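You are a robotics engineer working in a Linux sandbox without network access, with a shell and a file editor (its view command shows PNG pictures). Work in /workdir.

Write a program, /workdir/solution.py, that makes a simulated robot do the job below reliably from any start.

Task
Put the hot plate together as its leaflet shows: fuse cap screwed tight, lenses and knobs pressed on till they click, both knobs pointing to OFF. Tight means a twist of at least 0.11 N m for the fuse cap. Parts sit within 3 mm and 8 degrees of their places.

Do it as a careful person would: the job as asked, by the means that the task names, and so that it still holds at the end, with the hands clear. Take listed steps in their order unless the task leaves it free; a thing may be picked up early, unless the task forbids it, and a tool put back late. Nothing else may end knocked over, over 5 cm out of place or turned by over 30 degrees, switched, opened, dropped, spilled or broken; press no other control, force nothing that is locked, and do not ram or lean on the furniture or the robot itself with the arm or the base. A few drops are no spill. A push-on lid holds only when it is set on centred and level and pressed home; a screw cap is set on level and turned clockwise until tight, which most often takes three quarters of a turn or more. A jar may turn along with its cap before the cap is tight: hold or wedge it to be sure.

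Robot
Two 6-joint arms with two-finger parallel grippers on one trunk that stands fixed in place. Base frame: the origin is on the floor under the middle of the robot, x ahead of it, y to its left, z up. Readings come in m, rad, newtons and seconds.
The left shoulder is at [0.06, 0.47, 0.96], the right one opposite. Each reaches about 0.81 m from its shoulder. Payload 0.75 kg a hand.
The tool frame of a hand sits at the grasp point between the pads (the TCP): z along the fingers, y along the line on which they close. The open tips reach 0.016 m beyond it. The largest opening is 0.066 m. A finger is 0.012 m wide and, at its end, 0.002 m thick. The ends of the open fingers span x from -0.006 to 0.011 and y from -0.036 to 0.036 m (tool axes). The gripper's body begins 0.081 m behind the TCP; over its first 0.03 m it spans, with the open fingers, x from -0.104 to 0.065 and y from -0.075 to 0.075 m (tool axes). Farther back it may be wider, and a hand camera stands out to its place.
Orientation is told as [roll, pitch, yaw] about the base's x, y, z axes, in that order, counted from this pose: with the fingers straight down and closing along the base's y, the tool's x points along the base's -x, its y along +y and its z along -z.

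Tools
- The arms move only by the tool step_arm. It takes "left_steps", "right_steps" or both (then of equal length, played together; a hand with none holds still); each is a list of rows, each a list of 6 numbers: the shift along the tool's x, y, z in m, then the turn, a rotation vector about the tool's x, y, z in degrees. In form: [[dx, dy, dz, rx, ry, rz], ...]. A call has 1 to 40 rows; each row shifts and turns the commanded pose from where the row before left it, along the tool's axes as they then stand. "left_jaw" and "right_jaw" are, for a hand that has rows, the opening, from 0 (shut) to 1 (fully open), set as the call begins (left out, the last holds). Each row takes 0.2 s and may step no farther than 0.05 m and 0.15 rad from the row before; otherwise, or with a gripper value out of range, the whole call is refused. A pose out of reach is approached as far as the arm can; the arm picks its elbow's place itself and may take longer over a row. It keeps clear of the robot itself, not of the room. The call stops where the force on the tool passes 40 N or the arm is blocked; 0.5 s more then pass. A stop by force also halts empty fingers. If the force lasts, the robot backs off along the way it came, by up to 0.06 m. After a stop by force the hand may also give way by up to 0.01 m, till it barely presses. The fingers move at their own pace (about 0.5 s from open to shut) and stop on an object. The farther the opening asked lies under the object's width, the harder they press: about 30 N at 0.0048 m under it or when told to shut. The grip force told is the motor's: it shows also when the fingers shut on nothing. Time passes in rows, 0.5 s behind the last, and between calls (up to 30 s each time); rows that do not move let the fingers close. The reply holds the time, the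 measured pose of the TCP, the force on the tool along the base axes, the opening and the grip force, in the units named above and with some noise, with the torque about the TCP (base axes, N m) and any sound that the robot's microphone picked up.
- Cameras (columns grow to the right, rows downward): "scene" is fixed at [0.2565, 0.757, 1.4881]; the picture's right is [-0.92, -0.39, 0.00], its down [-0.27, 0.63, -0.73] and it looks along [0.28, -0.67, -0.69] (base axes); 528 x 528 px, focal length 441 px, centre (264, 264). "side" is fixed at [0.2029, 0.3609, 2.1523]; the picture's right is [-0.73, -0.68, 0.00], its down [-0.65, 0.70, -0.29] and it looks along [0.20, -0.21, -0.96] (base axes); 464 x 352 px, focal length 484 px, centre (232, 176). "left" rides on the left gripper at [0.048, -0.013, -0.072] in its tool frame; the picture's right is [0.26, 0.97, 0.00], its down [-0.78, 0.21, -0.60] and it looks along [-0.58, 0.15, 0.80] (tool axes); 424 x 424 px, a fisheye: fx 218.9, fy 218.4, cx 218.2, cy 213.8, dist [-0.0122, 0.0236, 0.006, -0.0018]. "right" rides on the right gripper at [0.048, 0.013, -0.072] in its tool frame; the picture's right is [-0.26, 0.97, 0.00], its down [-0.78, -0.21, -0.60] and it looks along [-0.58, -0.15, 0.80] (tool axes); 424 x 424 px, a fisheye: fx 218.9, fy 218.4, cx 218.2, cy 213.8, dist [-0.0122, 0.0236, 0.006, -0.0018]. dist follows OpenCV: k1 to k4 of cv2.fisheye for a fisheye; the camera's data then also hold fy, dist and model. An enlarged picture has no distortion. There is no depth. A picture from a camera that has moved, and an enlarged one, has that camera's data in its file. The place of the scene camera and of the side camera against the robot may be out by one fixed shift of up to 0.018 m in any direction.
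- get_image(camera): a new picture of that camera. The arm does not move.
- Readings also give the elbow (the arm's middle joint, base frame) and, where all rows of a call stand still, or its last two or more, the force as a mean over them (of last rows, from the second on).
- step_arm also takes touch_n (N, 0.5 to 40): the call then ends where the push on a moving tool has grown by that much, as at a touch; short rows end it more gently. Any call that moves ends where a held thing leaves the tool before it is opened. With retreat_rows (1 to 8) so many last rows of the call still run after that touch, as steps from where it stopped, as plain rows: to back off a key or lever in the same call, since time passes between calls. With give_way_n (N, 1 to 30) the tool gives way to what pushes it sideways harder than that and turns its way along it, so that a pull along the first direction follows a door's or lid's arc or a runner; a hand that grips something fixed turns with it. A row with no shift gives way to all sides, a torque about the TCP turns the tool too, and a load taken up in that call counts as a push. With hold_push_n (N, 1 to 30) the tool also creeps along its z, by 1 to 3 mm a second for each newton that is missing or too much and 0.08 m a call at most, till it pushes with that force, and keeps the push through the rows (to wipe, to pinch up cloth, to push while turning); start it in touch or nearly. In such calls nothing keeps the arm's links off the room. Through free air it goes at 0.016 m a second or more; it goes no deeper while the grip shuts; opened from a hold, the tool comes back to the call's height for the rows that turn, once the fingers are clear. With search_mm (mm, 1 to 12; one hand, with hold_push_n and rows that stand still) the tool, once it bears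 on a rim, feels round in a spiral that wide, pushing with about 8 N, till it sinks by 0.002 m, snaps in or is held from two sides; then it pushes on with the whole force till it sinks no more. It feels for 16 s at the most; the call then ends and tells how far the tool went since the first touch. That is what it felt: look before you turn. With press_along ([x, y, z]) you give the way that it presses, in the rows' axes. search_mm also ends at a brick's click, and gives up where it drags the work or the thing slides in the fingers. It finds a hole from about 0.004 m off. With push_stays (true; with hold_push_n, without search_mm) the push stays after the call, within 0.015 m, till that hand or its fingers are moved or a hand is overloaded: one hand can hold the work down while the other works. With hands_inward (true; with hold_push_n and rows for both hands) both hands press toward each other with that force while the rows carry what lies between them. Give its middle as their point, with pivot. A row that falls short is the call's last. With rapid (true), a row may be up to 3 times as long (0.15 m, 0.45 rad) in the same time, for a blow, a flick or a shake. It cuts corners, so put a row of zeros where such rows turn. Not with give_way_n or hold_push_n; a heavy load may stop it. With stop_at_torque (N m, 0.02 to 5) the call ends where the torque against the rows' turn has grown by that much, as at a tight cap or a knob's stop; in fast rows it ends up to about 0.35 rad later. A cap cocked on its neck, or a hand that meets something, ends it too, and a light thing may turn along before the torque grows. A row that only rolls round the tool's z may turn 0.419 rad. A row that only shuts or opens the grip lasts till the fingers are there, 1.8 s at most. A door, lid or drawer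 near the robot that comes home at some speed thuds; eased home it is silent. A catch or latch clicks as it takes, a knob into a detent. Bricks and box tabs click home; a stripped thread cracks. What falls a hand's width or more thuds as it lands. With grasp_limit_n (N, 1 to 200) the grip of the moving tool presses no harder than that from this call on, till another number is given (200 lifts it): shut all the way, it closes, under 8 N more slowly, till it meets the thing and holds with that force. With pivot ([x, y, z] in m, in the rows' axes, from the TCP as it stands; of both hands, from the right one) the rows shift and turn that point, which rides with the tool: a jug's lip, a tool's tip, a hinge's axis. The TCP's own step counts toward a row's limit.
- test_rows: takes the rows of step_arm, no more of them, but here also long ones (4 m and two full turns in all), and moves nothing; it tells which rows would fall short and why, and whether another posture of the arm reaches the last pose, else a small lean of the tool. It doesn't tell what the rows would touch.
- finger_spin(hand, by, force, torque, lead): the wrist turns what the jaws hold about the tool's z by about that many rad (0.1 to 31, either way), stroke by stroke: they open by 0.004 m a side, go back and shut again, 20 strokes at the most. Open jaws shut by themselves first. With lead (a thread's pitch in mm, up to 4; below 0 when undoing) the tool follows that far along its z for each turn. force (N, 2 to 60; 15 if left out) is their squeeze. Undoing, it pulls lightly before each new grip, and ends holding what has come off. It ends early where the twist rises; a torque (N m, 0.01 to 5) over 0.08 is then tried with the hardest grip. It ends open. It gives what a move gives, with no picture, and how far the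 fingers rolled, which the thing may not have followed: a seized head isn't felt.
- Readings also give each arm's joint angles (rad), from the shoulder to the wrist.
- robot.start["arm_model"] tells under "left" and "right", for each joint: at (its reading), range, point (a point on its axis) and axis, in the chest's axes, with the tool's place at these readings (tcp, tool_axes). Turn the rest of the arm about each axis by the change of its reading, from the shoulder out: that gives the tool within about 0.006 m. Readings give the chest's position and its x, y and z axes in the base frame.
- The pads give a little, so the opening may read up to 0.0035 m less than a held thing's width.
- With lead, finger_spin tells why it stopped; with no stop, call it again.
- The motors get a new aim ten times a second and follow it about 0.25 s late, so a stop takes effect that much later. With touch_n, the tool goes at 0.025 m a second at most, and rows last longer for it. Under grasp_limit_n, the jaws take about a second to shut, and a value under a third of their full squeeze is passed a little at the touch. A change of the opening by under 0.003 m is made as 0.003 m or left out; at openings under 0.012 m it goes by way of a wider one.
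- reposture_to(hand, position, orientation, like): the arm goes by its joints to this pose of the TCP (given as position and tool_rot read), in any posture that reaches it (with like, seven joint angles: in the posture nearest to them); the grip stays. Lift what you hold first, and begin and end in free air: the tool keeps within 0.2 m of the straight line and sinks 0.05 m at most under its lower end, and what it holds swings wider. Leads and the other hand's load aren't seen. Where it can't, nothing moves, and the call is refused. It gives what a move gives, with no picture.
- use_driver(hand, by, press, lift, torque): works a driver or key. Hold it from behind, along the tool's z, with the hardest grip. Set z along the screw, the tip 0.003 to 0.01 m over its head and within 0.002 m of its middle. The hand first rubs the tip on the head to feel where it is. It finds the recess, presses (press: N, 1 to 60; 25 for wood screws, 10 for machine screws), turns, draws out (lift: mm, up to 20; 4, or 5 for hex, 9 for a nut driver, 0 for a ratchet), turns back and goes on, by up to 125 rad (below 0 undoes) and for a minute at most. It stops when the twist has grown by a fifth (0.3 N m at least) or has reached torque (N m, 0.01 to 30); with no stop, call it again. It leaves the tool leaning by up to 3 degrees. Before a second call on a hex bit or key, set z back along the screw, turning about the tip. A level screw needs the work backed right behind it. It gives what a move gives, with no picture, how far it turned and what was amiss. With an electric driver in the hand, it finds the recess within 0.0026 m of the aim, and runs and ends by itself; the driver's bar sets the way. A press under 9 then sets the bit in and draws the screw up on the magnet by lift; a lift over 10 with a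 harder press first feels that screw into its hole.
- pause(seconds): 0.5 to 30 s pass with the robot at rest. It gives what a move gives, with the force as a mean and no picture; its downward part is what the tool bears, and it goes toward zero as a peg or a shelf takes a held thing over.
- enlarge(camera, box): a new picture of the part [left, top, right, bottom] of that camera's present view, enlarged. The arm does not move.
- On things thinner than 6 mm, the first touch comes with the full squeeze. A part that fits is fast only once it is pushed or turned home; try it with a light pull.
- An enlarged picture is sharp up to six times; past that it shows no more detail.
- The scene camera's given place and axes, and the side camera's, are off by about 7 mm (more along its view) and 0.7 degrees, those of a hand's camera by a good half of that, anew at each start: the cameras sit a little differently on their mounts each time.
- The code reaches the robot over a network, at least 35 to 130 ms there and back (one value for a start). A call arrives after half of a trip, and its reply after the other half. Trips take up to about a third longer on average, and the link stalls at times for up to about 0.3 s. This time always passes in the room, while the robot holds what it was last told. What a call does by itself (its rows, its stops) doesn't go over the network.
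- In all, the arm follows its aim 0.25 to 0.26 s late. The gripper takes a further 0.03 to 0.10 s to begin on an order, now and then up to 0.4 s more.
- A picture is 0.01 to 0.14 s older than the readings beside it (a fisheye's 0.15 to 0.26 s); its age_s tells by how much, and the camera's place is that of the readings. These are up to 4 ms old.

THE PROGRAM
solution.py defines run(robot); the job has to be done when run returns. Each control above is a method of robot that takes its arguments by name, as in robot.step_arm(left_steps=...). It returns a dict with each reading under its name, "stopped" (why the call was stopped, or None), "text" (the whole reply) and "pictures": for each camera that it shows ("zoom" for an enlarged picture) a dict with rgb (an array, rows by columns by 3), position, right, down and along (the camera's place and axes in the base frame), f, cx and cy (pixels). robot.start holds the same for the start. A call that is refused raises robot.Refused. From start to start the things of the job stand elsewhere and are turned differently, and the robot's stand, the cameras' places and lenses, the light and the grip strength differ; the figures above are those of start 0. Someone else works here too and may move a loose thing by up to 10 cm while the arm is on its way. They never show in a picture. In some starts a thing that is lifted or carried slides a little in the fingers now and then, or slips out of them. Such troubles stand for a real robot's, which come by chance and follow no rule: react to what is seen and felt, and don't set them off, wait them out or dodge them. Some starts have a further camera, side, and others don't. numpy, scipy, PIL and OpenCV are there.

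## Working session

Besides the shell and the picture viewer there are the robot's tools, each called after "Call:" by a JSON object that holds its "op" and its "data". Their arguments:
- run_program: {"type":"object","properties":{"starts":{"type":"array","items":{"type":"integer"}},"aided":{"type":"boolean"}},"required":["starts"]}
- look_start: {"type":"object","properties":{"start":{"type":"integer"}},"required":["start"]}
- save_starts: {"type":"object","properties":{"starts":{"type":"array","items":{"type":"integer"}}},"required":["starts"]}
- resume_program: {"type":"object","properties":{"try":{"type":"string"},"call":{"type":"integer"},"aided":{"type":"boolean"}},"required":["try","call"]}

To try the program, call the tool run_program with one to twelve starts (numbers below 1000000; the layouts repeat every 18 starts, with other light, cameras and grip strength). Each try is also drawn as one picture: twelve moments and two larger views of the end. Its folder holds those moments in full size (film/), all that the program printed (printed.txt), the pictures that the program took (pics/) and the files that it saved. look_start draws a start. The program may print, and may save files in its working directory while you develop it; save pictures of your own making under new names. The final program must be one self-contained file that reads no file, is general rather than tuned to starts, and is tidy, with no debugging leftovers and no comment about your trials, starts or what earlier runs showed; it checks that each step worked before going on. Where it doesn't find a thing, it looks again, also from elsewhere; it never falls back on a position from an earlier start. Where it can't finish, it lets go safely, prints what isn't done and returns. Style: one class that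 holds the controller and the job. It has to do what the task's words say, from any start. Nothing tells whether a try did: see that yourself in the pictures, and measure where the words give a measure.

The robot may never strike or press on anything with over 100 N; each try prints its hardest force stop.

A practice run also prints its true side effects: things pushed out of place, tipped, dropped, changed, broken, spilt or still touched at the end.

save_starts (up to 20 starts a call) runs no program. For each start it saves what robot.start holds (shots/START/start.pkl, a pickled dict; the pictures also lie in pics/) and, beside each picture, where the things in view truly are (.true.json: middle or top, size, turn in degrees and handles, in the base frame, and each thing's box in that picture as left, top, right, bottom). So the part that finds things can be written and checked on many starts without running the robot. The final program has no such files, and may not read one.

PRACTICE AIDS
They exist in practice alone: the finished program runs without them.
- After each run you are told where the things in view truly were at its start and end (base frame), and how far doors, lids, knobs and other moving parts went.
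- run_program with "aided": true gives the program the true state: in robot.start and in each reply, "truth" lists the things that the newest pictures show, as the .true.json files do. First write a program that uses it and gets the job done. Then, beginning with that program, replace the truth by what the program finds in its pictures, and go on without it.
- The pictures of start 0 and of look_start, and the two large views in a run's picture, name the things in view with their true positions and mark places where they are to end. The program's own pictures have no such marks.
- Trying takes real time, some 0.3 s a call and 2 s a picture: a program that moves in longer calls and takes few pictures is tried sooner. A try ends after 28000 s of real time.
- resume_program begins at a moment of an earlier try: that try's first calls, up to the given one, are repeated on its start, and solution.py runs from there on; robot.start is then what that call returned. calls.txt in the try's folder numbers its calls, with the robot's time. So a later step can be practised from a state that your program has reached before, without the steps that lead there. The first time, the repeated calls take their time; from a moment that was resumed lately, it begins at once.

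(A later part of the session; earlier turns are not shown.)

View /workdir/tmp/a.png

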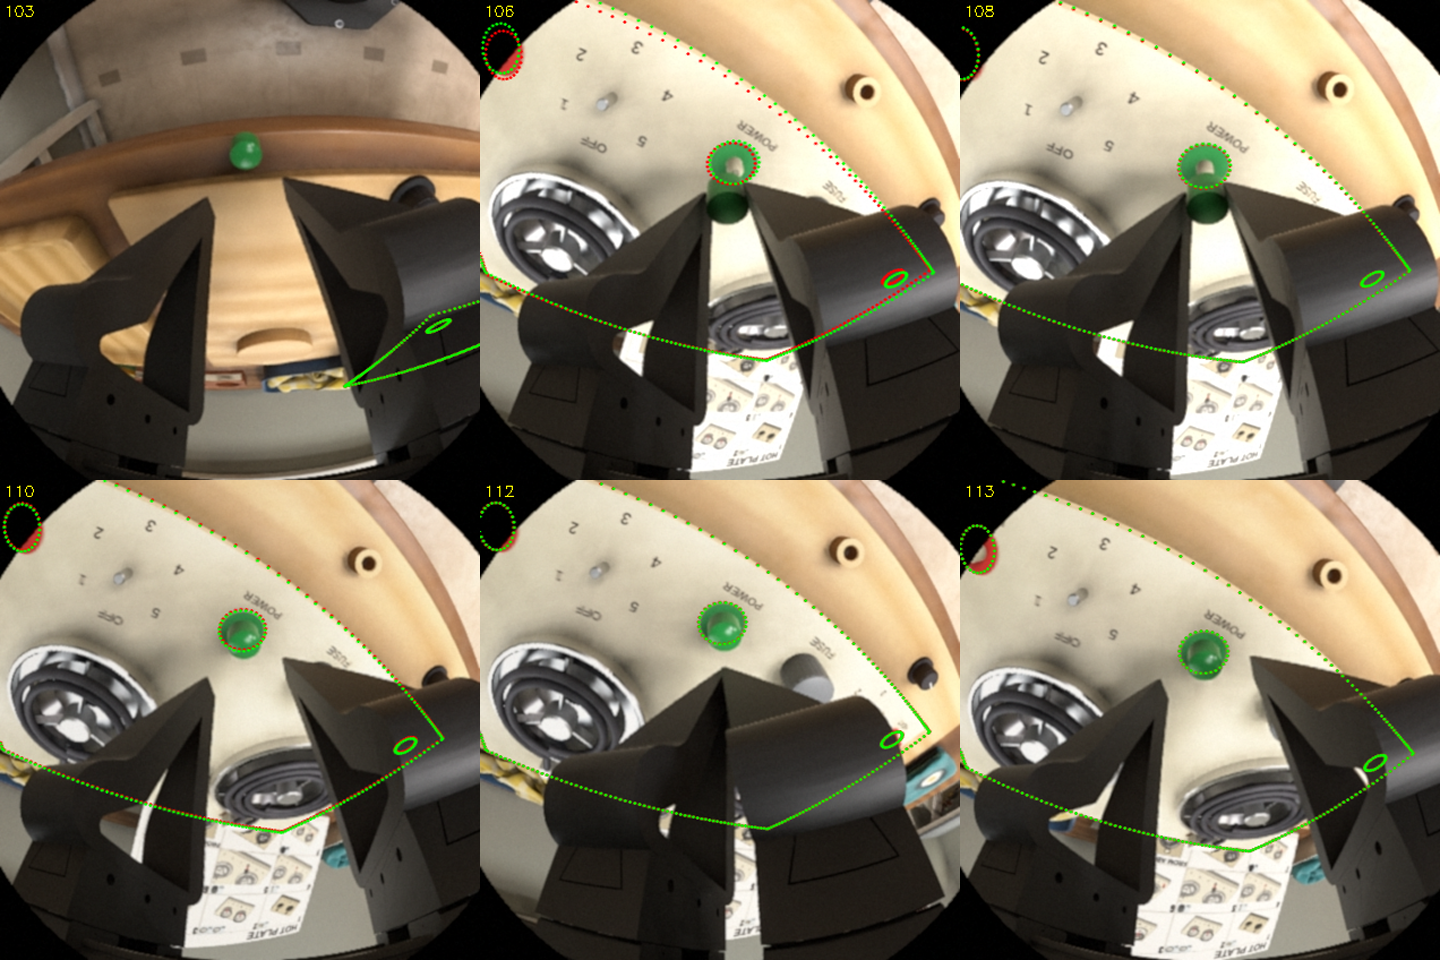

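```bash
cd /workdir; ls; wc -l src/*
```

```text
__pycache__
b.py
ba0.py
ba1.py
build.sh
dev.py
dev_names.py
e0.py
e1.py
e10.py
e11.py
e12.py
e13.py
e2.py
e3.py
e4.py
e5.py
e6.py
e7.py
e8.py
e9.py
edit.py
err0.py
exp_base.py
exp_common.py
exp_lib.py
fing.py
fit0.py
full.py
k.py
k2.py
kin0.py
lib.py
logs.py
meas.py
meas2.py
meas3.py
meas4.py
mont.py
o.sh
pics
plateshow.py
plot.py
runs
shots
show.py
solution.py
src
start0
t1.py
t10.py
t11.py
t12.py
t13.py
t14.py
t15.py
t16.py
t17.py
t18.py
t2.py
t3.py
t4.py
t5.py
t6.py
t7.py
t8.py
t9.py
tmp
vis0.py
   55 src/00_head.py
   96 src/10_geom.py
  187 src/15_shapes.py
  270 src/20_vision.py
  343 src/30_robot.py
  160 src/35_find.py
  130 src/40_plan.py
  306 src/50_handle.py
   87 src/60_job.py
    4 src/90_run.py
 1638 total
```

```bash
cd /workdir; cat src/00_head.py src/10_geom.py src/15_shapes.py
```

```text
"""Assembles the hot plate: bowls, heating elements, fuse, fuse cap, lamp lenses, knobs.

The hand cameras measure the hot plate in every picture; a Kalman filter turns that into
the arms' true poses. Parts are found by colour and followed by fitting their outlines.
Lengths are in metres, angles in radians, and a pose is a 4 x 4 matrix in the base frame.
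"""
from types import SimpleNamespace as Record

import cv2
import numpy as np
from scipy.linalg import block_diag
from scipy.spatial.transform import Rotation

MM, DEG = 1e-3, np.pi / 180
X, Y, Z = np.eye(3)

# The arms.
HANDS = {'left': 1, 'right': -1}
JOINTS = [0, 1, 3, 4, 5, 6]
PLAY = np.array([3., 22., 7., 3., 4., 4.]) * 1e-3       # dead band of each joint
FINE = np.array([.6, 1.2, 1.5, 3, 1.5, 5]) * 1e-3       # a joint is not corrected by less
STIFFNESS = np.array([50., 265., 300., 12., 45., 10.])  # N m per rad
LEAST_BEND = .25                                        # a straighter elbow cannot be steered
FULL_OPENING = 66 * MM
TIP = np.array([4.5, 0, 16]) * MM                       # between the fingers' ends, in the tool's frame
# Sections of a finger along the tool's z: z, least x, greatest x, thickness.
FINGER = np.array([[16, -.5, 9.5, 2], [-15, -11, 16, 16], [-40, -17, 20, 32], [-70, -17, 22, 36]]) * MM
# Straight edges of a fingertip: start, end, outward direction.
FINGER_EDGES = np.array([[(9.4, 0, 16), (-.4, 0, 16), (0, -1, 1)], [(-.4, 0, 16), (-7.45, 2, -4), (-1, -1, 0)],
                         [(9.45, 2.1, 16), (13.5, 11.05, -4), (1, 1, 1)]]) * MM

# The hot plate and its parts board, from the middle of the plate's top; x runs to the back.
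PLATE_HALF = np.array([135., 200.]) * MM
BOARD, TABLE = -60 * MM, -72 * MM
BOARD_MIDDLE, BOARD_HALF = np.array([-36., 0]) * MM, np.array([180., 420.]) * MM
TABLE_FRONT = -245 * MM
WELLS = {'large': (12 * MM, 96 * MM, 65 * MM), 'small': (12 * MM, -104 * MM, 53 * MM)}
STANDS = {'large': (30 * MM, 315 * MM), 'small': (30 * MM, -315 * MM)}
FUSE_RING = (-184 * MM, 20 * MM)
ROW = -100 * MM
LAMPS = (('red lens', 160 * MM), ('green lens', -36 * MM), ('red lens', -168 * MM))
SHAFTS = (96 * MM, -104 * MM)
FUSE_HOLDER = 22 * MM
TIGHT = .12                                     # N m over what the cap takes while it runs free
LEAST_TURN, MOST_TURN = 600 * DEG, 1600 * DEG   # of the fingers on the cap
# The leaflet's steps: the part, its seat, and how far over that it begins to go in.
STEPS = ([(size + ' bowl', (x, y, -22 * MM), 22 * MM) for size, (x, y, _) in WELLS.items()]
         + [(size + ' element', (x, y, -16 * MM), 16 * MM) for size, (x, y, _) in WELLS.items()]
         + [('fuse', (ROW, FUSE_HOLDER, -28 * MM), 36 * MM), ('fuse cap', (ROW, FUSE_HOLDER, 4 * MM), 16 * MM)]
         + [(name, (ROW, y, 0), 10 * MM) for name, y in LAMPS] + [('knob', (ROW, y, 0), 12 * MM) for y in SHAFTS])
# Where the left hand looks from (the right one opposite): x, y, z, heading and tilt in degrees.
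VANTAGES = ((-.11, .14, .22, -25, 15), (-.2, .1, .13, 5, 15), (-.2, .3, .16, 0, 15), (-.06, .3, .16, -20, 25),
            (.04, .31, .16, -20, 30), (-.1, .16, .12, -80, 20), (-.06, .05, .15, -35, 25), (-.14, .42, .15, 10, 15),
            (-.15, .2, .1, -30, 10), (-.16, 0, .1, -50, 15))
MAP_CORNER, MAP_CELL, MAP_SIZE = np.array([-.45, -.7]), 2 * MM, (450, 700)

def unit(v):
    return v / (np.linalg.norm(v, axis=-1, keepdims=True) + 1e-12)


def pose(position=(0, 0, 0), turn=(0, 0, 0)):
    """A pose from a position and a rotation vector or matrix."""
    T = np.eye(4)
    turn = np.array(turn, float)
    T[:3, :3] = turn if turn.ndim == 2 else cv2.Rodrigues(turn)[0]
    T[:3, 3] = position
    return T


def inverse(T):
    return pose(-T[:3, :3].T @ T[:3, 3], T[:3, :3].T)


def carry(T, points):
    return np.asarray(points) @ T[:3, :3].T + T[:3, 3]


def carry_edges(T, edges):
    return carry(T, edges[0]), edges[1] @ T[:3, :3].T, edges[2] @ T[:3, :3].T


def nudge(T, step):
    """T shifted by step[:3] and turned about its own origin by step[3:], in outer axes."""
    return pose(T[:3, 3] + step[:3], cv2.Rodrigues(np.array(step[3:], float))[0] @ T[:3, :3])


def gap(T, start):
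    """The step that nudges start onto T."""
    return np.r_[T[:3, 3] - start[:3, 3], Rotation.from_matrix(T[:3, :3] @ start[:3, :3].T).as_rotvec()]


def sensitivity(function, values):
    """The Jacobian of a pose that is a function of values."""
    here = function(values)
    return np.array([gap(function(values + 1e-6 * e), here) for e in np.eye(len(values))]).T / 1e-6


def raised(T, height):
    return pose(height * Z) @ T


def leaning(position, heading, tilt):
    """A tool pose whose fingers lean from straight down by tilt toward heading."""
    return pose(position, heading * Z) @ pose(turn=(np.pi - tilt) * Y)


def wrap(angle):
    return (angle + np.pi) % (2 * np.pi) - np.pi


def ring(radius, z=0., n=24, centre=(0, 0)):
    """Points of a level circle and their outward directions."""
    a = np.arange(n) * 2 * np.pi / n
    out = np.c_[np.cos(a), np.sin(a), 0 * a]
    return radius * out + [*centre, z], out


def rectangle(centre, half, spacing, z=0.):
    """Points of a level rectangle and their outward directions."""
    points, out = [], []
    for across, along, a, b in ((X, Y, *half), (Y, X, *half[::-1])):
        for side in (-1, 1):
            for t in np.linspace(2 * MM - b, b - 2 * MM, int(2 * b / spacing)):
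                points.append(np.array([*centre, z]) + side * a * across + t * along)
                out.append(side * across)
    return np.array(points), np.array(out)


def arm_forward(arm, q):
    s = arm.sense
    upper, fore = q[1] + arm.crank, q[1] + q[2]
    T = pose(arm.shoulder, s * q[0] * Z)
    T = T @ pose(arm.links[0] * (np.sin(upper) * X + np.cos(upper) * Z), fore * Y)
    T = T @ pose(arm.links[1] * Z, s * q[3] * Z) @ pose(turn=q[4] * Y)
    return T @ pose(arm.links[2] * Z, s * q[5] * Z)


def arm_inverse(arm, T):
    """Joint angles for one tool pose or many; one out of reach is approached as far as can be."""
    a, b, c = arm.links
    w = T[..., :3, 3] - c * T[..., :3, 2] - arm.shoulder
    swing, level = np.arctan2(w[..., 1], w[..., 0]), np.hypot(w[..., 0], w[..., 1])
    bend = np.arccos(np.clip((level ** 2 + w[..., 2] ** 2 - a * a - b * b) / (2 * a * b), -1, np.cos(LEAST_BEND)))
    upper = np.arctan2(level, w[..., 2]) - np.arctan2(b * np.sin(bend), a + b * np.cos(bend))
    fore = Rotation.from_euler('ZY', np.stack([swing, upper + bend], -1)).as_matrix()
    R = np.swapaxes(fore, -1, -2) @ T[..., :3, :3]
    s = arm.sense
    return np.stack([s * swing, upper - arm.crank, bend + arm.crank,
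                     s * np.arctan2(R[..., 1, 2], R[..., 0, 2]), np.arccos(np.clip(R[..., 2, 2], -1, 1)),
                     s * np.arctan2(R[..., 2, 1], -R[..., 2, 0])], -1)



def make_shape(kind, profile, rims, grips, tilts, **more):
    """A part's model, in mm about its own z: its half section and the circles that show as edges.

    Each of grips is (offset along the closing line, height, depth between the fingers,
    share of a leaning fingertip's dip by which it is raised).
    """
    profile = np.array(profile, float)
    solid = np.zeros((int(profile[:, 0].max() * 10) + 12, int(profile[:, 1].max() * 10) + 12), np.uint8)
    cv2.fillPoly(solid, [np.round(profile[:, ::-1] * 10).astype(np.int32) + [4, 0]], 1)
    headings = np.arange(0, 360, 10) * DEG
    grasps = [[[leaning((height + share * 5 * abs(np.sin(tilt * DEG))) * MM * Z, heading, tilt * DEG)
                @ pose(np.array([0, offset, depth]) * MM - TIP) for heading in headings]
               for tilt in tilts] for offset, height, depth, share in grips]
    radius, height = profile.max(0) * MM
    hull = np.vstack([ring(r, z, 16)[0] for r, z in cv2.convexHull(profile.astype(np.float32))[:, 0] * MM])
    return Record(**{**dict(kind=kind, profile=profile * MM, rims=np.array(rims) * MM, radius=radius, height=height,
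                            solid=cv2.erode(solid, np.ones((5, 5), np.uint8)), grasps=np.array(grasps), hull=hull,
                            blocks=[hull], middle=height / 2 * Z, keyed=False, size=None, colour='grey',
                            large=radius > 30 * MM), **more})


def bowl_shape(size):
    r = WELLS[size][2] / MM + 12
    wall = np.stack([ring(radius * MM, 32 * MM)[0] for radius in (r - 4, r)], 1)
    blocks = [ring(r * MM, 24 * MM)[0], *np.concatenate([wall, np.roll(wall, 1, 0)], 1)]
    return make_shape('bowl', [(12, 0), (r - 25, 0), (r - 13.5, 22), (r, 22), (r, 31), (r - 1, 32), (r - 3, 32),
                               (r - 4, 24), (r - 15.4, 24), (r - 25.9, 2), (12, 2)],
                      [(r, 31), (r - 15.4, 24), (r - 25.9, 2), (12, 2)],
                      [(r - 1.8, 28, 3, 1), (1.8 - r, 28, 3, 1)], range(-30, 46, 5),
                      width=4 * MM, size=size, blocks=blocks)


def element_shape(size):
    r = WELLS[size][2] / MM + 12
    hull = np.vstack([ring(r - 8, 18, 16)[0], ring(r - 8, 34, 16)[0],
                      [(r + x, y, z) for x in (7.5, 27.5) for y in (-17, 17) for z in (19, 34)],
                      [(r + 18, y, 2) for y in (-11, 11)]]) * MM
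    turns, pitch = {'large': (3, 10 * MM), 'small': (2, 9 * MM)}[size]
    return make_shape('element', [(0, 18), (r, 18), (r, 34), (0, 34)], [], [(0, 30, 3, 1)], range(-30, 46, 5),
                      width=25 * MM, size=size, keyed=True, hull=hull, blocks=[hull], turns=turns, pitch=pitch,
                      middle=np.array([15, 0, 28]) * MM, pins=np.array([r + 18, 0, 2]) * MM)


def make_shapes():
    any_tilt = range(-180, 180, 5)
    lens = make_shape('lens', [(0, 11), (4.5, 11), (4.5, .8), (5.35, 0), (8, 0), (8, 13.5), (6, 14.65), (3, 15.65), (0, 16)],
                      [(8, 13.5), (8, 0), (5.35, 0), (4.5, .8)], [(0, 8.5, 3, 0)], any_tilt, width=16 * MM)
    fuse = make_shape('fuse', [(0, 0), (4.1, 0), (5, 1), (5, 8), (4.7, 8), (4.7, 40), (5, 40), (5, 47), (4.1, 48), (0, 48)],
                      [(5, 1), (5, 47)], [(0, 42, 1.5, 0)], any_tilt, width=9.5 * MM)
    cap = make_shape('cap', [(0, 20), (9.5, 20), (9.5, 0), (13.45, 0), (13.45, 24), (12.5, 25), (0, 25)],
                     [(13.45, 0), (13.45, 24), (10, 0)], [(0, 15, 6, 0)], any_tilt, width=26.5 * MM)
    knob = make_shape('knob', [(0, 0), (19, 0), (19, 4), (14.1, 4), (14.1, 19.5), (12.6, 22), (0, 22)],
                      [(19, 0), (19, 4), (14.1, 4.1), (14.1, 19.5), (12.6, 22)], [(0, 13, 4, 0)], any_tilt,
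                      width=27.5 * MM, keyed=True)
    return {**{size + ' bowl': bowl_shape(size) for size in WELLS},
            **{size + ' element': element_shape(size) for size in WELLS},
            **{colour + ' lens': Record(**{**vars(lens), 'colour': colour}) for colour in ('red', 'green')},
            'fuse': fuse, 'fuse cap': cap, 'knob': knob}


def turned_edges(shape, eye):
    """The edges of a round part that are seen from eye."""
    pieces = []
    for r, z in shape.rims:
        points, out = ring(r, z, int(np.clip(r / MM * 4, 20, 64)))
        pieces.append((points, np.cross(out, Z), out))
    for (r0, z0), (r1, z1) in zip(shape.profile, shape.profile[1:]):
        cosine = (r0 + (r1 - r0) * (eye[2] - z0) / max(z1 - z0, 1e-9)) / np.hypot(eye[0], eye[1])
        if z1 - z0 > 3 * MM and abs(cosine) < 1 and shape.kind != 'bowl':
            t = np.linspace(.1, .9, int((z1 - z0) / (1.5 * MM)))[:, None]
            for angle in np.arctan2(eye[1], eye[0]) + np.array([-1, 1]) * np.arccos(cosine):
                out = np.array([np.cos(angle), np.sin(angle), 0])
                low, high = r0 * out + z0 * Z, r1 * out + z1 * Z
                pieces.append((low + t * (high - low), unit(high - low) + 0 * t, out + 0 * t))
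    points, along, out = (np.vstack(column) for column in zip(*pieces))
    steps = np.geomspace(.4 * MM, 2 * shape.radius + shape.height, 48)
    probes = (points[:, None] + unit(eye - points)[:, None] * steps[:, None]) / (.1 * MM)
    r = np.clip(np.hypot(probes[..., 0], probes[..., 1]).astype(int), 0, shape.solid.shape[0] - 1)
    z = np.clip(np.round(probes[..., 2]).astype(int) + 4, 0, shape.solid.shape[1] - 1)
    seen = ~shape.solid[r, z].any(1)
    return points[seen], along[seen], out[seen]


def element_edges(shape, eye):
    """The edges of a heating element's coil, hub, plug and spokes that are seen from eye."""
    angle = np.linspace(.1, shape.turns * 2 * np.pi - .5, 30 * shape.turns)
    out = np.c_[np.cos(angle), np.sin(angle), 0 * angle]
    coil, along = out * (34.1 * MM + shape.pitch * angle[:, None] / (2 * np.pi)) + 30.7 * MM * Z, np.cross(Z, out)
    side = unit(np.cross(along, eye - coil))
    side *= np.sign(np.sum(side * out, 1))[:, None]
    apart = np.sum(side * out, 1) * shape.pitch > 7.4 * MM
    pieces = []
    for sign, free in ((1, angle > angle[-1] - 2 * np.pi), (-1, angle < 2 * np.pi)):
        pieces.append([column[apart | free] for column in (coil + sign * 3.45 * MM * side, along, side)])
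    for points, out in (ring(11.5 * MM, 34 * MM),
                        rectangle((shape.radius + 17.6 * MM, 0), (10 * MM, 16.9 * MM), 3 * MM, 33.8 * MM)):
        pieces.append((points, np.cross(out, Z), out))
    for spoke in -ring(1, 0, 3)[1]:
        across = np.cross(Z, spoke) * np.sign(np.cross(Z, spoke) @ eye)
        r = np.r_[np.array([17, 20, 23, 26]) * MM, shape.radius - np.array([7.5, 9]) * MM][:, None]
        for offset in (26 * MM * Z - MM * across, 18 * MM * Z + MM * across):
            pieces.append((r * spoke + offset, spoke + 0 * r, across + 0 * r))
    return [np.vstack(column) for column in zip(*pieces)]


def part_edges(shape, T, view):
    edges = element_edges if shape.kind == 'element' else turned_edges
    return carry_edges(T, edges(shape, carry(inverse(T), view.T[:3, 3])))


def tool_points(opening):
    """Points on the fingers and on the underside of the gripper's body, in the tool's frame."""
    fingers = []
    for z in np.array([16, 9, 2, -6, -15, -28, -40, -55, -70]) * MM:
        low, high, thick = (np.interp(-z, -FINGER[:, 0], column) for column in FINGER.T[1:])
        fingers += [(x, side * (opening / 2 + y), z) for x in (low, (low + high) / 2, high)
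                    for y in (0, thick) for side in (-1, 1)]
    body = [(x, y, z) for x in np.linspace(-104, 65, 8) for y in np.linspace(-75, 75, 7) for z in (-81,)]
    body += [(x, y, -111) for x in (-104, 65) for y in np.linspace(-75, 75, 7)]
    body += [(x, y, -66) for x in (35, 62) for y in (-30, 0, 30)]
    return np.array(fingers), np.array(body) * MM


def cells(points):
    """Rows and columns of the height map under points of the plate's frame."""
    index = np.round((points[..., :2] - MAP_CORNER) / MAP_CELL).astype(int)
    return np.clip(index[..., 0], 0, MAP_SIZE[0] - 1), np.clip(index[..., 1], 0, MAP_SIZE[1] - 1)


def paint(levels, points):
    """Raises the height map under the hull of the points to their top."""
    rows, columns = cells(points)
    mask = cv2.fillConvexPoly(np.zeros(MAP_SIZE, np.uint8), cv2.convexHull(np.c_[columns, rows].astype(np.int32)), 1)
    levels[mask > 0] = np.maximum(levels[mask > 0], points[:, 2].max())


def fixed_levels():
    """The height map of the table, the parts board and the bare hot plate."""
    levels = np.full(MAP_SIZE, TABLE, np.float32)
    levels[:cells(TABLE_FRONT * X)[0]] = -.15
    corners = np.array([(-1, -1), (-1, 1), (1, 1), (1, -1)])
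    paint(levels, np.c_[BOARD_MIDDLE + corners * BOARD_HALF, [BOARD] * 4])
    paint(levels, np.c_[corners * PLATE_HALF, [0] * 4])
    pegs = [(4 * MM, 10 * MM, (ROW, y)) for _, y in LAMPS] + [(3 * MM, 12 * MM, (ROW, y)) for y in SHAFTS]
    pegs += [(9 * MM, 8 * MM, (ROW, FUSE_HOLDER)), (11 * MM, BOARD + 14 * MM, FUSE_RING)]
    pegs += [(WELLS[size][2] - 7 * MM, BOARD + 21 * MM, at) for size, at in STANDS.items()]
    for radius, top, centre in pegs:
        paint(levels, ring(radius, top, centre=centre)[0])
    return levels


def floor_under(points):
    """The height of the table, the parts board or the hot plate under points of the plate's frame."""
    xy = points[..., :2]
    return np.where(np.all(abs(xy) < PLATE_HALF, -1), 0,
                    np.where(np.all(abs(xy - BOARD_MIDDLE) < BOARD_HALF, -1), BOARD, TABLE))


def attitudes(shape):
    """The ways in which a part may stand or lie about, as turns; the likeliest come first."""
    def tipped(tilt, count):
        return [pose(turn=tilt * DEG * axis) for axis in ring(1, 0, count)[1]]

    if shape.kind == 'bowl':
        return [tipped(0, 1), tipped(15, 4)]
    if shape.kind == 'element':
        yaws = [pose(turn=yaw * Z) for yaw in np.arange(0, 360, 30) * DEG]
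        return [yaws, [tip @ yaw for tip in tipped(20, 6) for yaw in yaws]]
    return [tipped(0, 1) + tipped(180, 1) + tipped(30, 4) + tipped(90, 8)]


def at_rest(shape, T, eye):
    """The pose near T, slid along the line of sight, in which a part rests flat, or None."""
    axis, middle = T[:3, 2], carry(T, shape.middle)
    flat = max((Z, -Z, unit(axis * [1, 1, 0])), key=lambda way: way @ axis)
    T = pose(middle, unit(np.cross(axis, flat)) * np.arccos(min(flat @ axis, 1))) @ pose(turn=T[:3, :3]) @ pose(-shape.middle)
    foot = shape.radius if abs(flat[2]) < .5 else shape.height / 2
    sight = (middle - eye) / (middle - eye)[2]
    if shape.kind == 'element':
        slides = [sight * (BOARD - T[2, 3])]
    else:
        slides = [sight * (level + foot - middle[2]) for level in (0, BOARD, TABLE)
                  if level == floor_under(middle + sight * (level + foot - middle[2]))]
    slide = min(slides, key=np.linalg.norm, default=Z)
    return pose(slide) @ T if flat @ axis > np.cos(24 * DEG) and abs(slide[2]) < 15 * MM else None
```

```bash
cd /workdir; cat src/20_vision.py
```

```text
def make_view(picture):
    """A picture with its lens data and the camera's pose as read."""
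    axes = Rotation.from_matrix(np.array([picture['right'], picture['down'], picture['along']]).T)
    return Record(rgb=cv2.GaussianBlur(picture['rgb'].astype(np.float32), (0, 0), .6),
                  T=pose(picture['position'], axes.as_matrix()), dist=picture.get('dist'),
                  f=np.array([picture['f'], picture.get('fy', picture['f'])]),
                  c=np.array([picture['cx'], picture['cy']]) - .5, hidden=None, tints={})


def to_pixels(view, q):
    """Pixels of points that are given in the camera's own frame."""
    if view.dist is None:
        return q[..., :2] / np.maximum(q[..., 2:], 1e-4) * view.f + view.c
    r = np.hypot(q[..., 0], q[..., 1]) + 1e-12
    t = np.minimum(np.arctan2(r, q[..., 2]), 1.5)
    return q[..., :2] * (t * np.polyval([*view.dist[::-1], 1], t * t) / r)[..., None] * view.f + view.c


def project(view, points):
    return to_pixels(view, carry(inverse(view.T), points))


def rays(view, pixels):
    m = (np.asarray(pixels, float) - view.c) / view.f
    d = np.linalg.norm(m, axis=-1, keepdims=True) + 1e-12
    t = np.arctan(d)
    if view.dist is not None:
        t = d
        for _ in range(8):
            t = d / np.polyval([*view.dist[::-1], 1], t * t)
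    return np.concatenate([m / d * np.sin(t), np.cos(t)], -1) @ view.T[:3, :3].T


def on_level(view, pixels, z):
    r = rays(view, pixels)
    return view.T[:3, 3] + r * (z - view.T[2, 3]) / np.minimum(r[..., 2:], -1e-3)


def sample(image, pixels, border=np.nan):
    p = np.clip(pixels, -1e4, 1e4).astype(np.float32)
    if p.ndim == 2:
        return sample(image, p[:, None], border)[:, 0]
    return cv2.remap(image, p[..., 0], p[..., 1], cv2.INTER_LINEAR, borderValue=(border,) * 3)


def paleness(rgb):
    return .5 * np.minimum(rgb[..., 0], rgb[..., 1]) + .5 * rgb[..., 2]


def normals(view, points, along, toward):
    """Pixels of edge points and the edges' normals in the picture, on the side of toward."""
    at = project(view, points)
    t = unit(project(view, points + 1e-4 * along) - at)
    n = np.c_[-t[:, 1], t[:, 0]]
    side = np.sum(n * (project(view, points + 1e-4 * toward) - at), 1)
    return at, n * np.where(side < 0, -1, 1)[:, None]


def seek_edges(view, image, at, n, reach, least, signed=True):
    """Offsets along n from each pixel to a clear edge within reach, or nan.

    With signed, the image has to rise along n; else any change of colour counts.
    """
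    reach = np.broadcast_to(reach, len(at))[:, None]
    s = np.arange(-np.ceil(reach.max()) - 1.5, np.ceil(reach.max()) + 1.6, .5)
    where = at[:, None] + s[:, None] * n[:, None]
    profile = sample(image, where)
    if view.hidden is not None:
        profile[sample(view.hidden, where, 1.) > 0] = np.nan
    rise = profile[:, 2:] - profile[:, :-2]
    if not signed:
        rise = np.linalg.norm(rise, axis=-1)
    before, here, after, s = rise[:, :-2], rise[:, 1:-1], rise[:, 2:], s[2:-2]
    peak = (here >= before) & (here >= after) & (here > least) & (abs(s) <= reach)
    merit = np.where(peak, np.minimum(here, 4 * least + .1 * here) * np.exp(-.7 * (s / reach) ** 2), 0)
    pick = np.arange(len(at)), merit.argmax(1)
    a, b, c = before[pick], here[pick], after[pick]
    return np.where(merit[pick] > 0, s[pick[1]] + .25 * (a - c) / (a - 2 * b + c - 1e-6), np.nan)


def slopes(view, points, n, origin):
    """How far each edge moves along n in the picture for a nudge of its body about origin."""
    at = project(view, points)
    g = np.stack([np.sum((project(view, points + 1e-5 * e) - at) * n, 1) for e in (X, Y, Z)], 1) / 1e-5
    return np.c_[g, np.cross(points - origin, g)]


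def best_shift(view, image, at, n, reach, signed):
    """The shift in the picture, within reach, that lays an outline best on edges."""
    blur = max(1., reach / 20)
    image = cv2.GaussianBlur(image, (0, 0), blur).reshape(*image.shape[:2], -1)
    down, right = np.gradient(image * 5 * blur * np.where(view.hidden > 0, np.nan, 1)[..., None], axis=(0, 1))
    steps = np.arange(-int(reach / blur), int(reach / blur) + 1) * blur
    shifts = np.stack(np.meshgrid(steps, steps), -1).reshape(-1, 2)
    where = at[:, None] + shifts
    right, down = (sample(g.astype(np.float32), where).reshape(*where.shape[:2], -1) for g in (right, down))
    nx, ny = n.T[:, :, None, None]
    across, along = nx * right + ny * down, np.linalg.norm(nx * down - ny * right, axis=-1)
    rise = (across[..., 0] if signed else np.linalg.norm(across, axis=-1)) - along
    merit = np.nan_to_num(np.maximum(rise, 0) / (abs(rise) + 25), nan=.15).mean(0)
    return shifts[np.argmax(merit * (1 - .25 * np.sum(shifts ** 2, 1) / reach ** 2))]


def fit_outline(view, image, outline, start, prior, step=(0,) * 6, signed=True, coarse=False, least=4, finest=2.):
    """Fits a body's pose to the edges in a picture.

    outline(T) gives edge points, the edges' directions and their bright or outer sides.
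    The pose is held to start by the covariance prior; the search begins a step away from it.
    A seventh unknown is the number of pixels by which glare shifts all edges.
    """
    spread = block_diag(prior, .5 ** 2 if signed else .15 ** 2)
    step, stiffness = np.r_[step, 0.], np.linalg.inv(spread)
    for count in range(12):
        T = nudge(start, step[:6])
        points, along, toward = outline(T)
        at, n = normals(view, points, along, toward)
        at, slope = at + (step[6] - .18 * signed) * n, np.c_[slopes(view, points, n, T[:3, 3]), np.ones(len(at))]
        seen = sample(view.hidden, at, 1.) == 0
        doubt = 2.5 * np.sqrt(np.einsum('ij,jk,ik->i', slope, spread, slope))
        reach = np.clip(doubt, finest, 14 * view.f[0] / 220)
        found = np.full(len(at), np.nan)
        if coarse and count == 0:
            found = n @ best_shift(view, image, at, n, np.clip(np.percentile(doubt, 75), 4, 150), signed)
        elif seen.any():
            found[seen] = seek_edges(view, image, at[seen], n[seen], reach[seen], least, signed)
        use = np.isfinite(found)
        J, miss, scale = slope[use], found[use], np.maximum(reach[use] / 5, .175 * finest)
        change = np.zeros(7)
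        for _ in range(5):
            weight = 1 / (scale ** 2 + (miss - J @ change) ** 2) / 6
            information = J.T @ (J * weight[:, None])
            change = np.linalg.solve(information + stiffness, J.T @ (weight * miss) - stiffness @ step)
        step = step + change
        spread = (.1 if coarse and count == 0 else .4) * spread + np.linalg.inv(information + stiffness)
        if count and reach.max(initial=0, where=seen) <= finest and abs(J @ change).max(initial=0) < .15:
            break
    agree = int(np.sum(abs(miss - J @ change) < .35 * finest))
    information = information[:6, :6] - np.outer(*[information[6, :6]] * 2) / (information + stiffness)[6, 6]
    return Record(T=nudge(start, step[:6]), agree=agree, seen=int(seen.sum()), share=agree / max(seen.sum(), 30),
                  information=information, step=step[:6], glare=step[6],
                  measured=step[:6] + np.linalg.lstsq(information, (stiffness @ step)[:6], rcond=1e-10)[0])


def finger_edges(hand, opening):
    """Edge points of the fingertips as the hand's camera sees them, in the tool's frame."""
    edges = []
    for side in (-1, 1):
        far = (side > 0) == (hand == 'left')
        for start, end, out in FINGER_EDGES[:2 + far]:
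            for t in np.linspace(.1, .9, 14):
                point = start + t * (end - start) + opening / 2 * Y
                edges.append(np.array([point, unit(end - start), unit(out)]) * [1, side, 1])
    return np.swapaxes(edges, 0, 1)


def plate_edges(covered=()):
    """Edge points of the hot plate's top, with directions toward the cream paint."""
    points, out = rectangle((0, 0), PLATE_HALF, 6 * MM)
    pieces = [(points, -out)] + [ring(12 * MM, 0, 28, (ROW, y)) for _, y in LAMPS]
    for size, (x, y, r) in WELLS.items():
        if size + ' bowl' not in covered:
            pieces.append(ring(r, 0, 56, (x, y)))
        if size + ' element' not in covered:
            pieces.append(rectangle((x + r + 30.3 * MM, y), (11 * MM, 20 * MM), 5 * MM))
    points, toward = (np.vstack(column) for column in zip(*pieces))
    return points, np.cross(toward, Z), toward


def plate_marks():
    """The hulls of what is dark or coloured on the bare hot plate."""
    marks = [ring(r + 2 * MM, centre=(x, y))[0] for x, y, r in WELLS.values()]
    marks += [rectangle((x + r + 30 * MM, y), (14 * MM, 23 * MM), 5 * MM)[0] for x, y, r in WELLS.values()]
    return marks + [np.vstack([ring(14 * MM, z, centre=(ROW, y))[0] for z in (0, 8 * MM)])
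                    for y in (FUSE_HOLDER, *(y for _, y in LAMPS))]


def plate_guesses(view, places):
    """The poses of the hot plate that suit a picture best, at the given heights."""
    cell, half = 5 * MM, 52
    x, y = np.meshgrid(np.arange(.1, 1.1, cell), np.arange(-.65, .65, cell), indexing='ij')
    points, _, toward = plate_edges()
    guesses = []
    for z in places:
        pixels = project(view, np.stack([x, y, 0 * x + z], -1))
        flat = sample(np.where(view.hidden > 0, np.nan, paleness(view.rgb)).astype(np.float32), pixels)
        grad = cv2.GaussianBlur(np.nan_to_num(np.stack(np.gradient(flat), -1)), (0, 0), 1.3)
        grad /= np.linalg.norm(grad, axis=-1, keepdims=True) + 4
        for yaw in np.arange(-30, 31, 5) * DEG:
            R = pose(turn=yaw * Z)
            stamp = np.zeros((2 * half + 1, 2 * half + 1, 2), np.float32)
            i, j = np.round(carry(R, points)[:, :2] / cell).astype(int).T + half
            stamp[i, j] = carry(R, toward)[:, :2]
            _, score, _, (j, i) = cv2.minMaxLoc(cv2.matchTemplate(grad, stamp, cv2.TM_CCORR))
            guesses.append((score, [x[i + half, 0], y[0, j + half], z, yaw]))
    return [np.array(g) for _, g in sorted(guesses, key=lambda g: -g[0])[:8]]



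def cover(mask, view, points):
    """Marks the pixels that the hull of the points hides."""
    pixels = np.clip(project(view, points), -3000, 3000)
    cv2.fillConvexPoly(mask, cv2.convexHull(np.round(pixels).astype(np.int32)), 1)
    return mask


def spread_of(T, frame, shifts, turns):
    """The covariance of T from its spreads along and about the axes of frame, in mm and degrees."""
    R = np.kron(np.eye(2), frame[:3, :3])
    R[:3, 3:] = np.cross(frame[:3, :3].T, T[:3, 3] - frame[:3, 3]).T
    return R @ np.diag(np.r_[np.ones(3) * shifts * MM, np.ones(3) * turns * DEG] ** 2) @ R.T


def pointer_angle(view, T):
    """The angle about a knob's axis from its x to its white line, or None."""
    if unit(view.T[:3, 3] - T[:3, 3]) @ T[:3, 2] < .25:
        return None
    angle = np.arange(360) * DEG
    r = np.arange(5, 10.6, .5)[:, None, None] * MM
    pixels = project(view, carry(T, r * np.c_[np.cos(angle), np.sin(angle), 0 * angle] + 22 * MM * Z))
    light = sample(np.where(view.hidden > 0, np.nan, view.rgb.mean(2)).astype(np.float32), pixels)
    ridge = np.nan_to_num(light - np.maximum(np.roll(light, 18, 1), np.roll(light, -18, 1))).mean(0)
    near = ridge.argmax() + np.arange(-14, 15)
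    weight = np.maximum(ridge[near % 360] - ridge.max() / 2, 0)
    return wrap(weight @ near / weight.sum() * DEG) if ridge.max() > 15 else None


def warmth(rgb):
    return (rgb[..., 0] - rgb[..., 2]) / (rgb[..., 0] + 15)


def tint(rgb, colour, wood):
    """How surely, from 0 to 1, pixels are red, green or grey; wood is the parts board's warmth."""
    r, g, b = np.moveaxis(rgb, -1, 0)
    if colour == 'red':
        return np.clip(((r - g - 2 * np.maximum(g - b, 0)) / (r + 20) - .15) / .25, 0, 1)
    if colour == 'green':
        return np.clip(((g - np.maximum(r, b)) / (g + 20) - .05) / .12, 0, 1)
    return np.clip(np.minimum((.8 - warmth(rgb) / wood) / .25, 3.5 - 10 * (g - r) / (g + 15)), 0, 1)


def spots(marked, backed, shape):
    """The cells of a tint map at which a part may be, the likeliest first.

    Where backed is true, wood shows if no part is there.
    """
    def mean(values, inner, outer, otherwise):
        reach = int(outer / MAP_CELL) + 1
        r = np.hypot(*np.mgrid[-reach:reach + 1, -reach:reach + 1]) * MAP_CELL
        kernel = ((r >= inner) & (r <= outer)).astype(np.float32)
        return cv2.filter2D(np.nan_to_num(values, nan=otherwise).astype(np.float32), -1, kernel / kernel.sum())

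    r = shape.radius - 10 * MM * (shape.kind == 'element')
    merit = (mean(marked, .5 * r * (shape.kind == 'element'), .9 * r, 0)
             - .8 * mean(np.where(backed, marked, np.nan), r + 5 * MM, 1.2 * r + 14 * MM, .3))
    peaks = merit >= cv2.dilate(merit, np.ones((2 * int(r / MAP_CELL) + 5,) * 2))
    peaks &= (merit > (.25 if shape.large else .38)) & (mean(backed * 1., 0, r, 0) > .15)
    return np.argwhere(peaks)[np.argsort(-merit[peaks])]


def colour_agreement(view, shape, T, wood):
    """How much more a part's outline holds of its colour than a band around it, up to 1."""
    marked = view.tints.get(shape.colour)
    if marked is None:
        marked = view.tints[shape.colour] = tint(view.rgb, shape.colour, wood)
    rim = np.vstack([ring(r, z)[0] for r, z in shape.profile])
    inside, around = (cover(np.zeros(marked.shape, np.uint8), view, carry(T, shape.middle + k * (rim - shape.middle))) > 0
                      for k in (1, 1.3))
    inside, around = (marked[mask & (view.hidden == 0)] for mask in (inside, around & ~inside))
    return inside.sum() / max(inside.size, 1) - .5 * around.sum() / max(around.size, 1)
```

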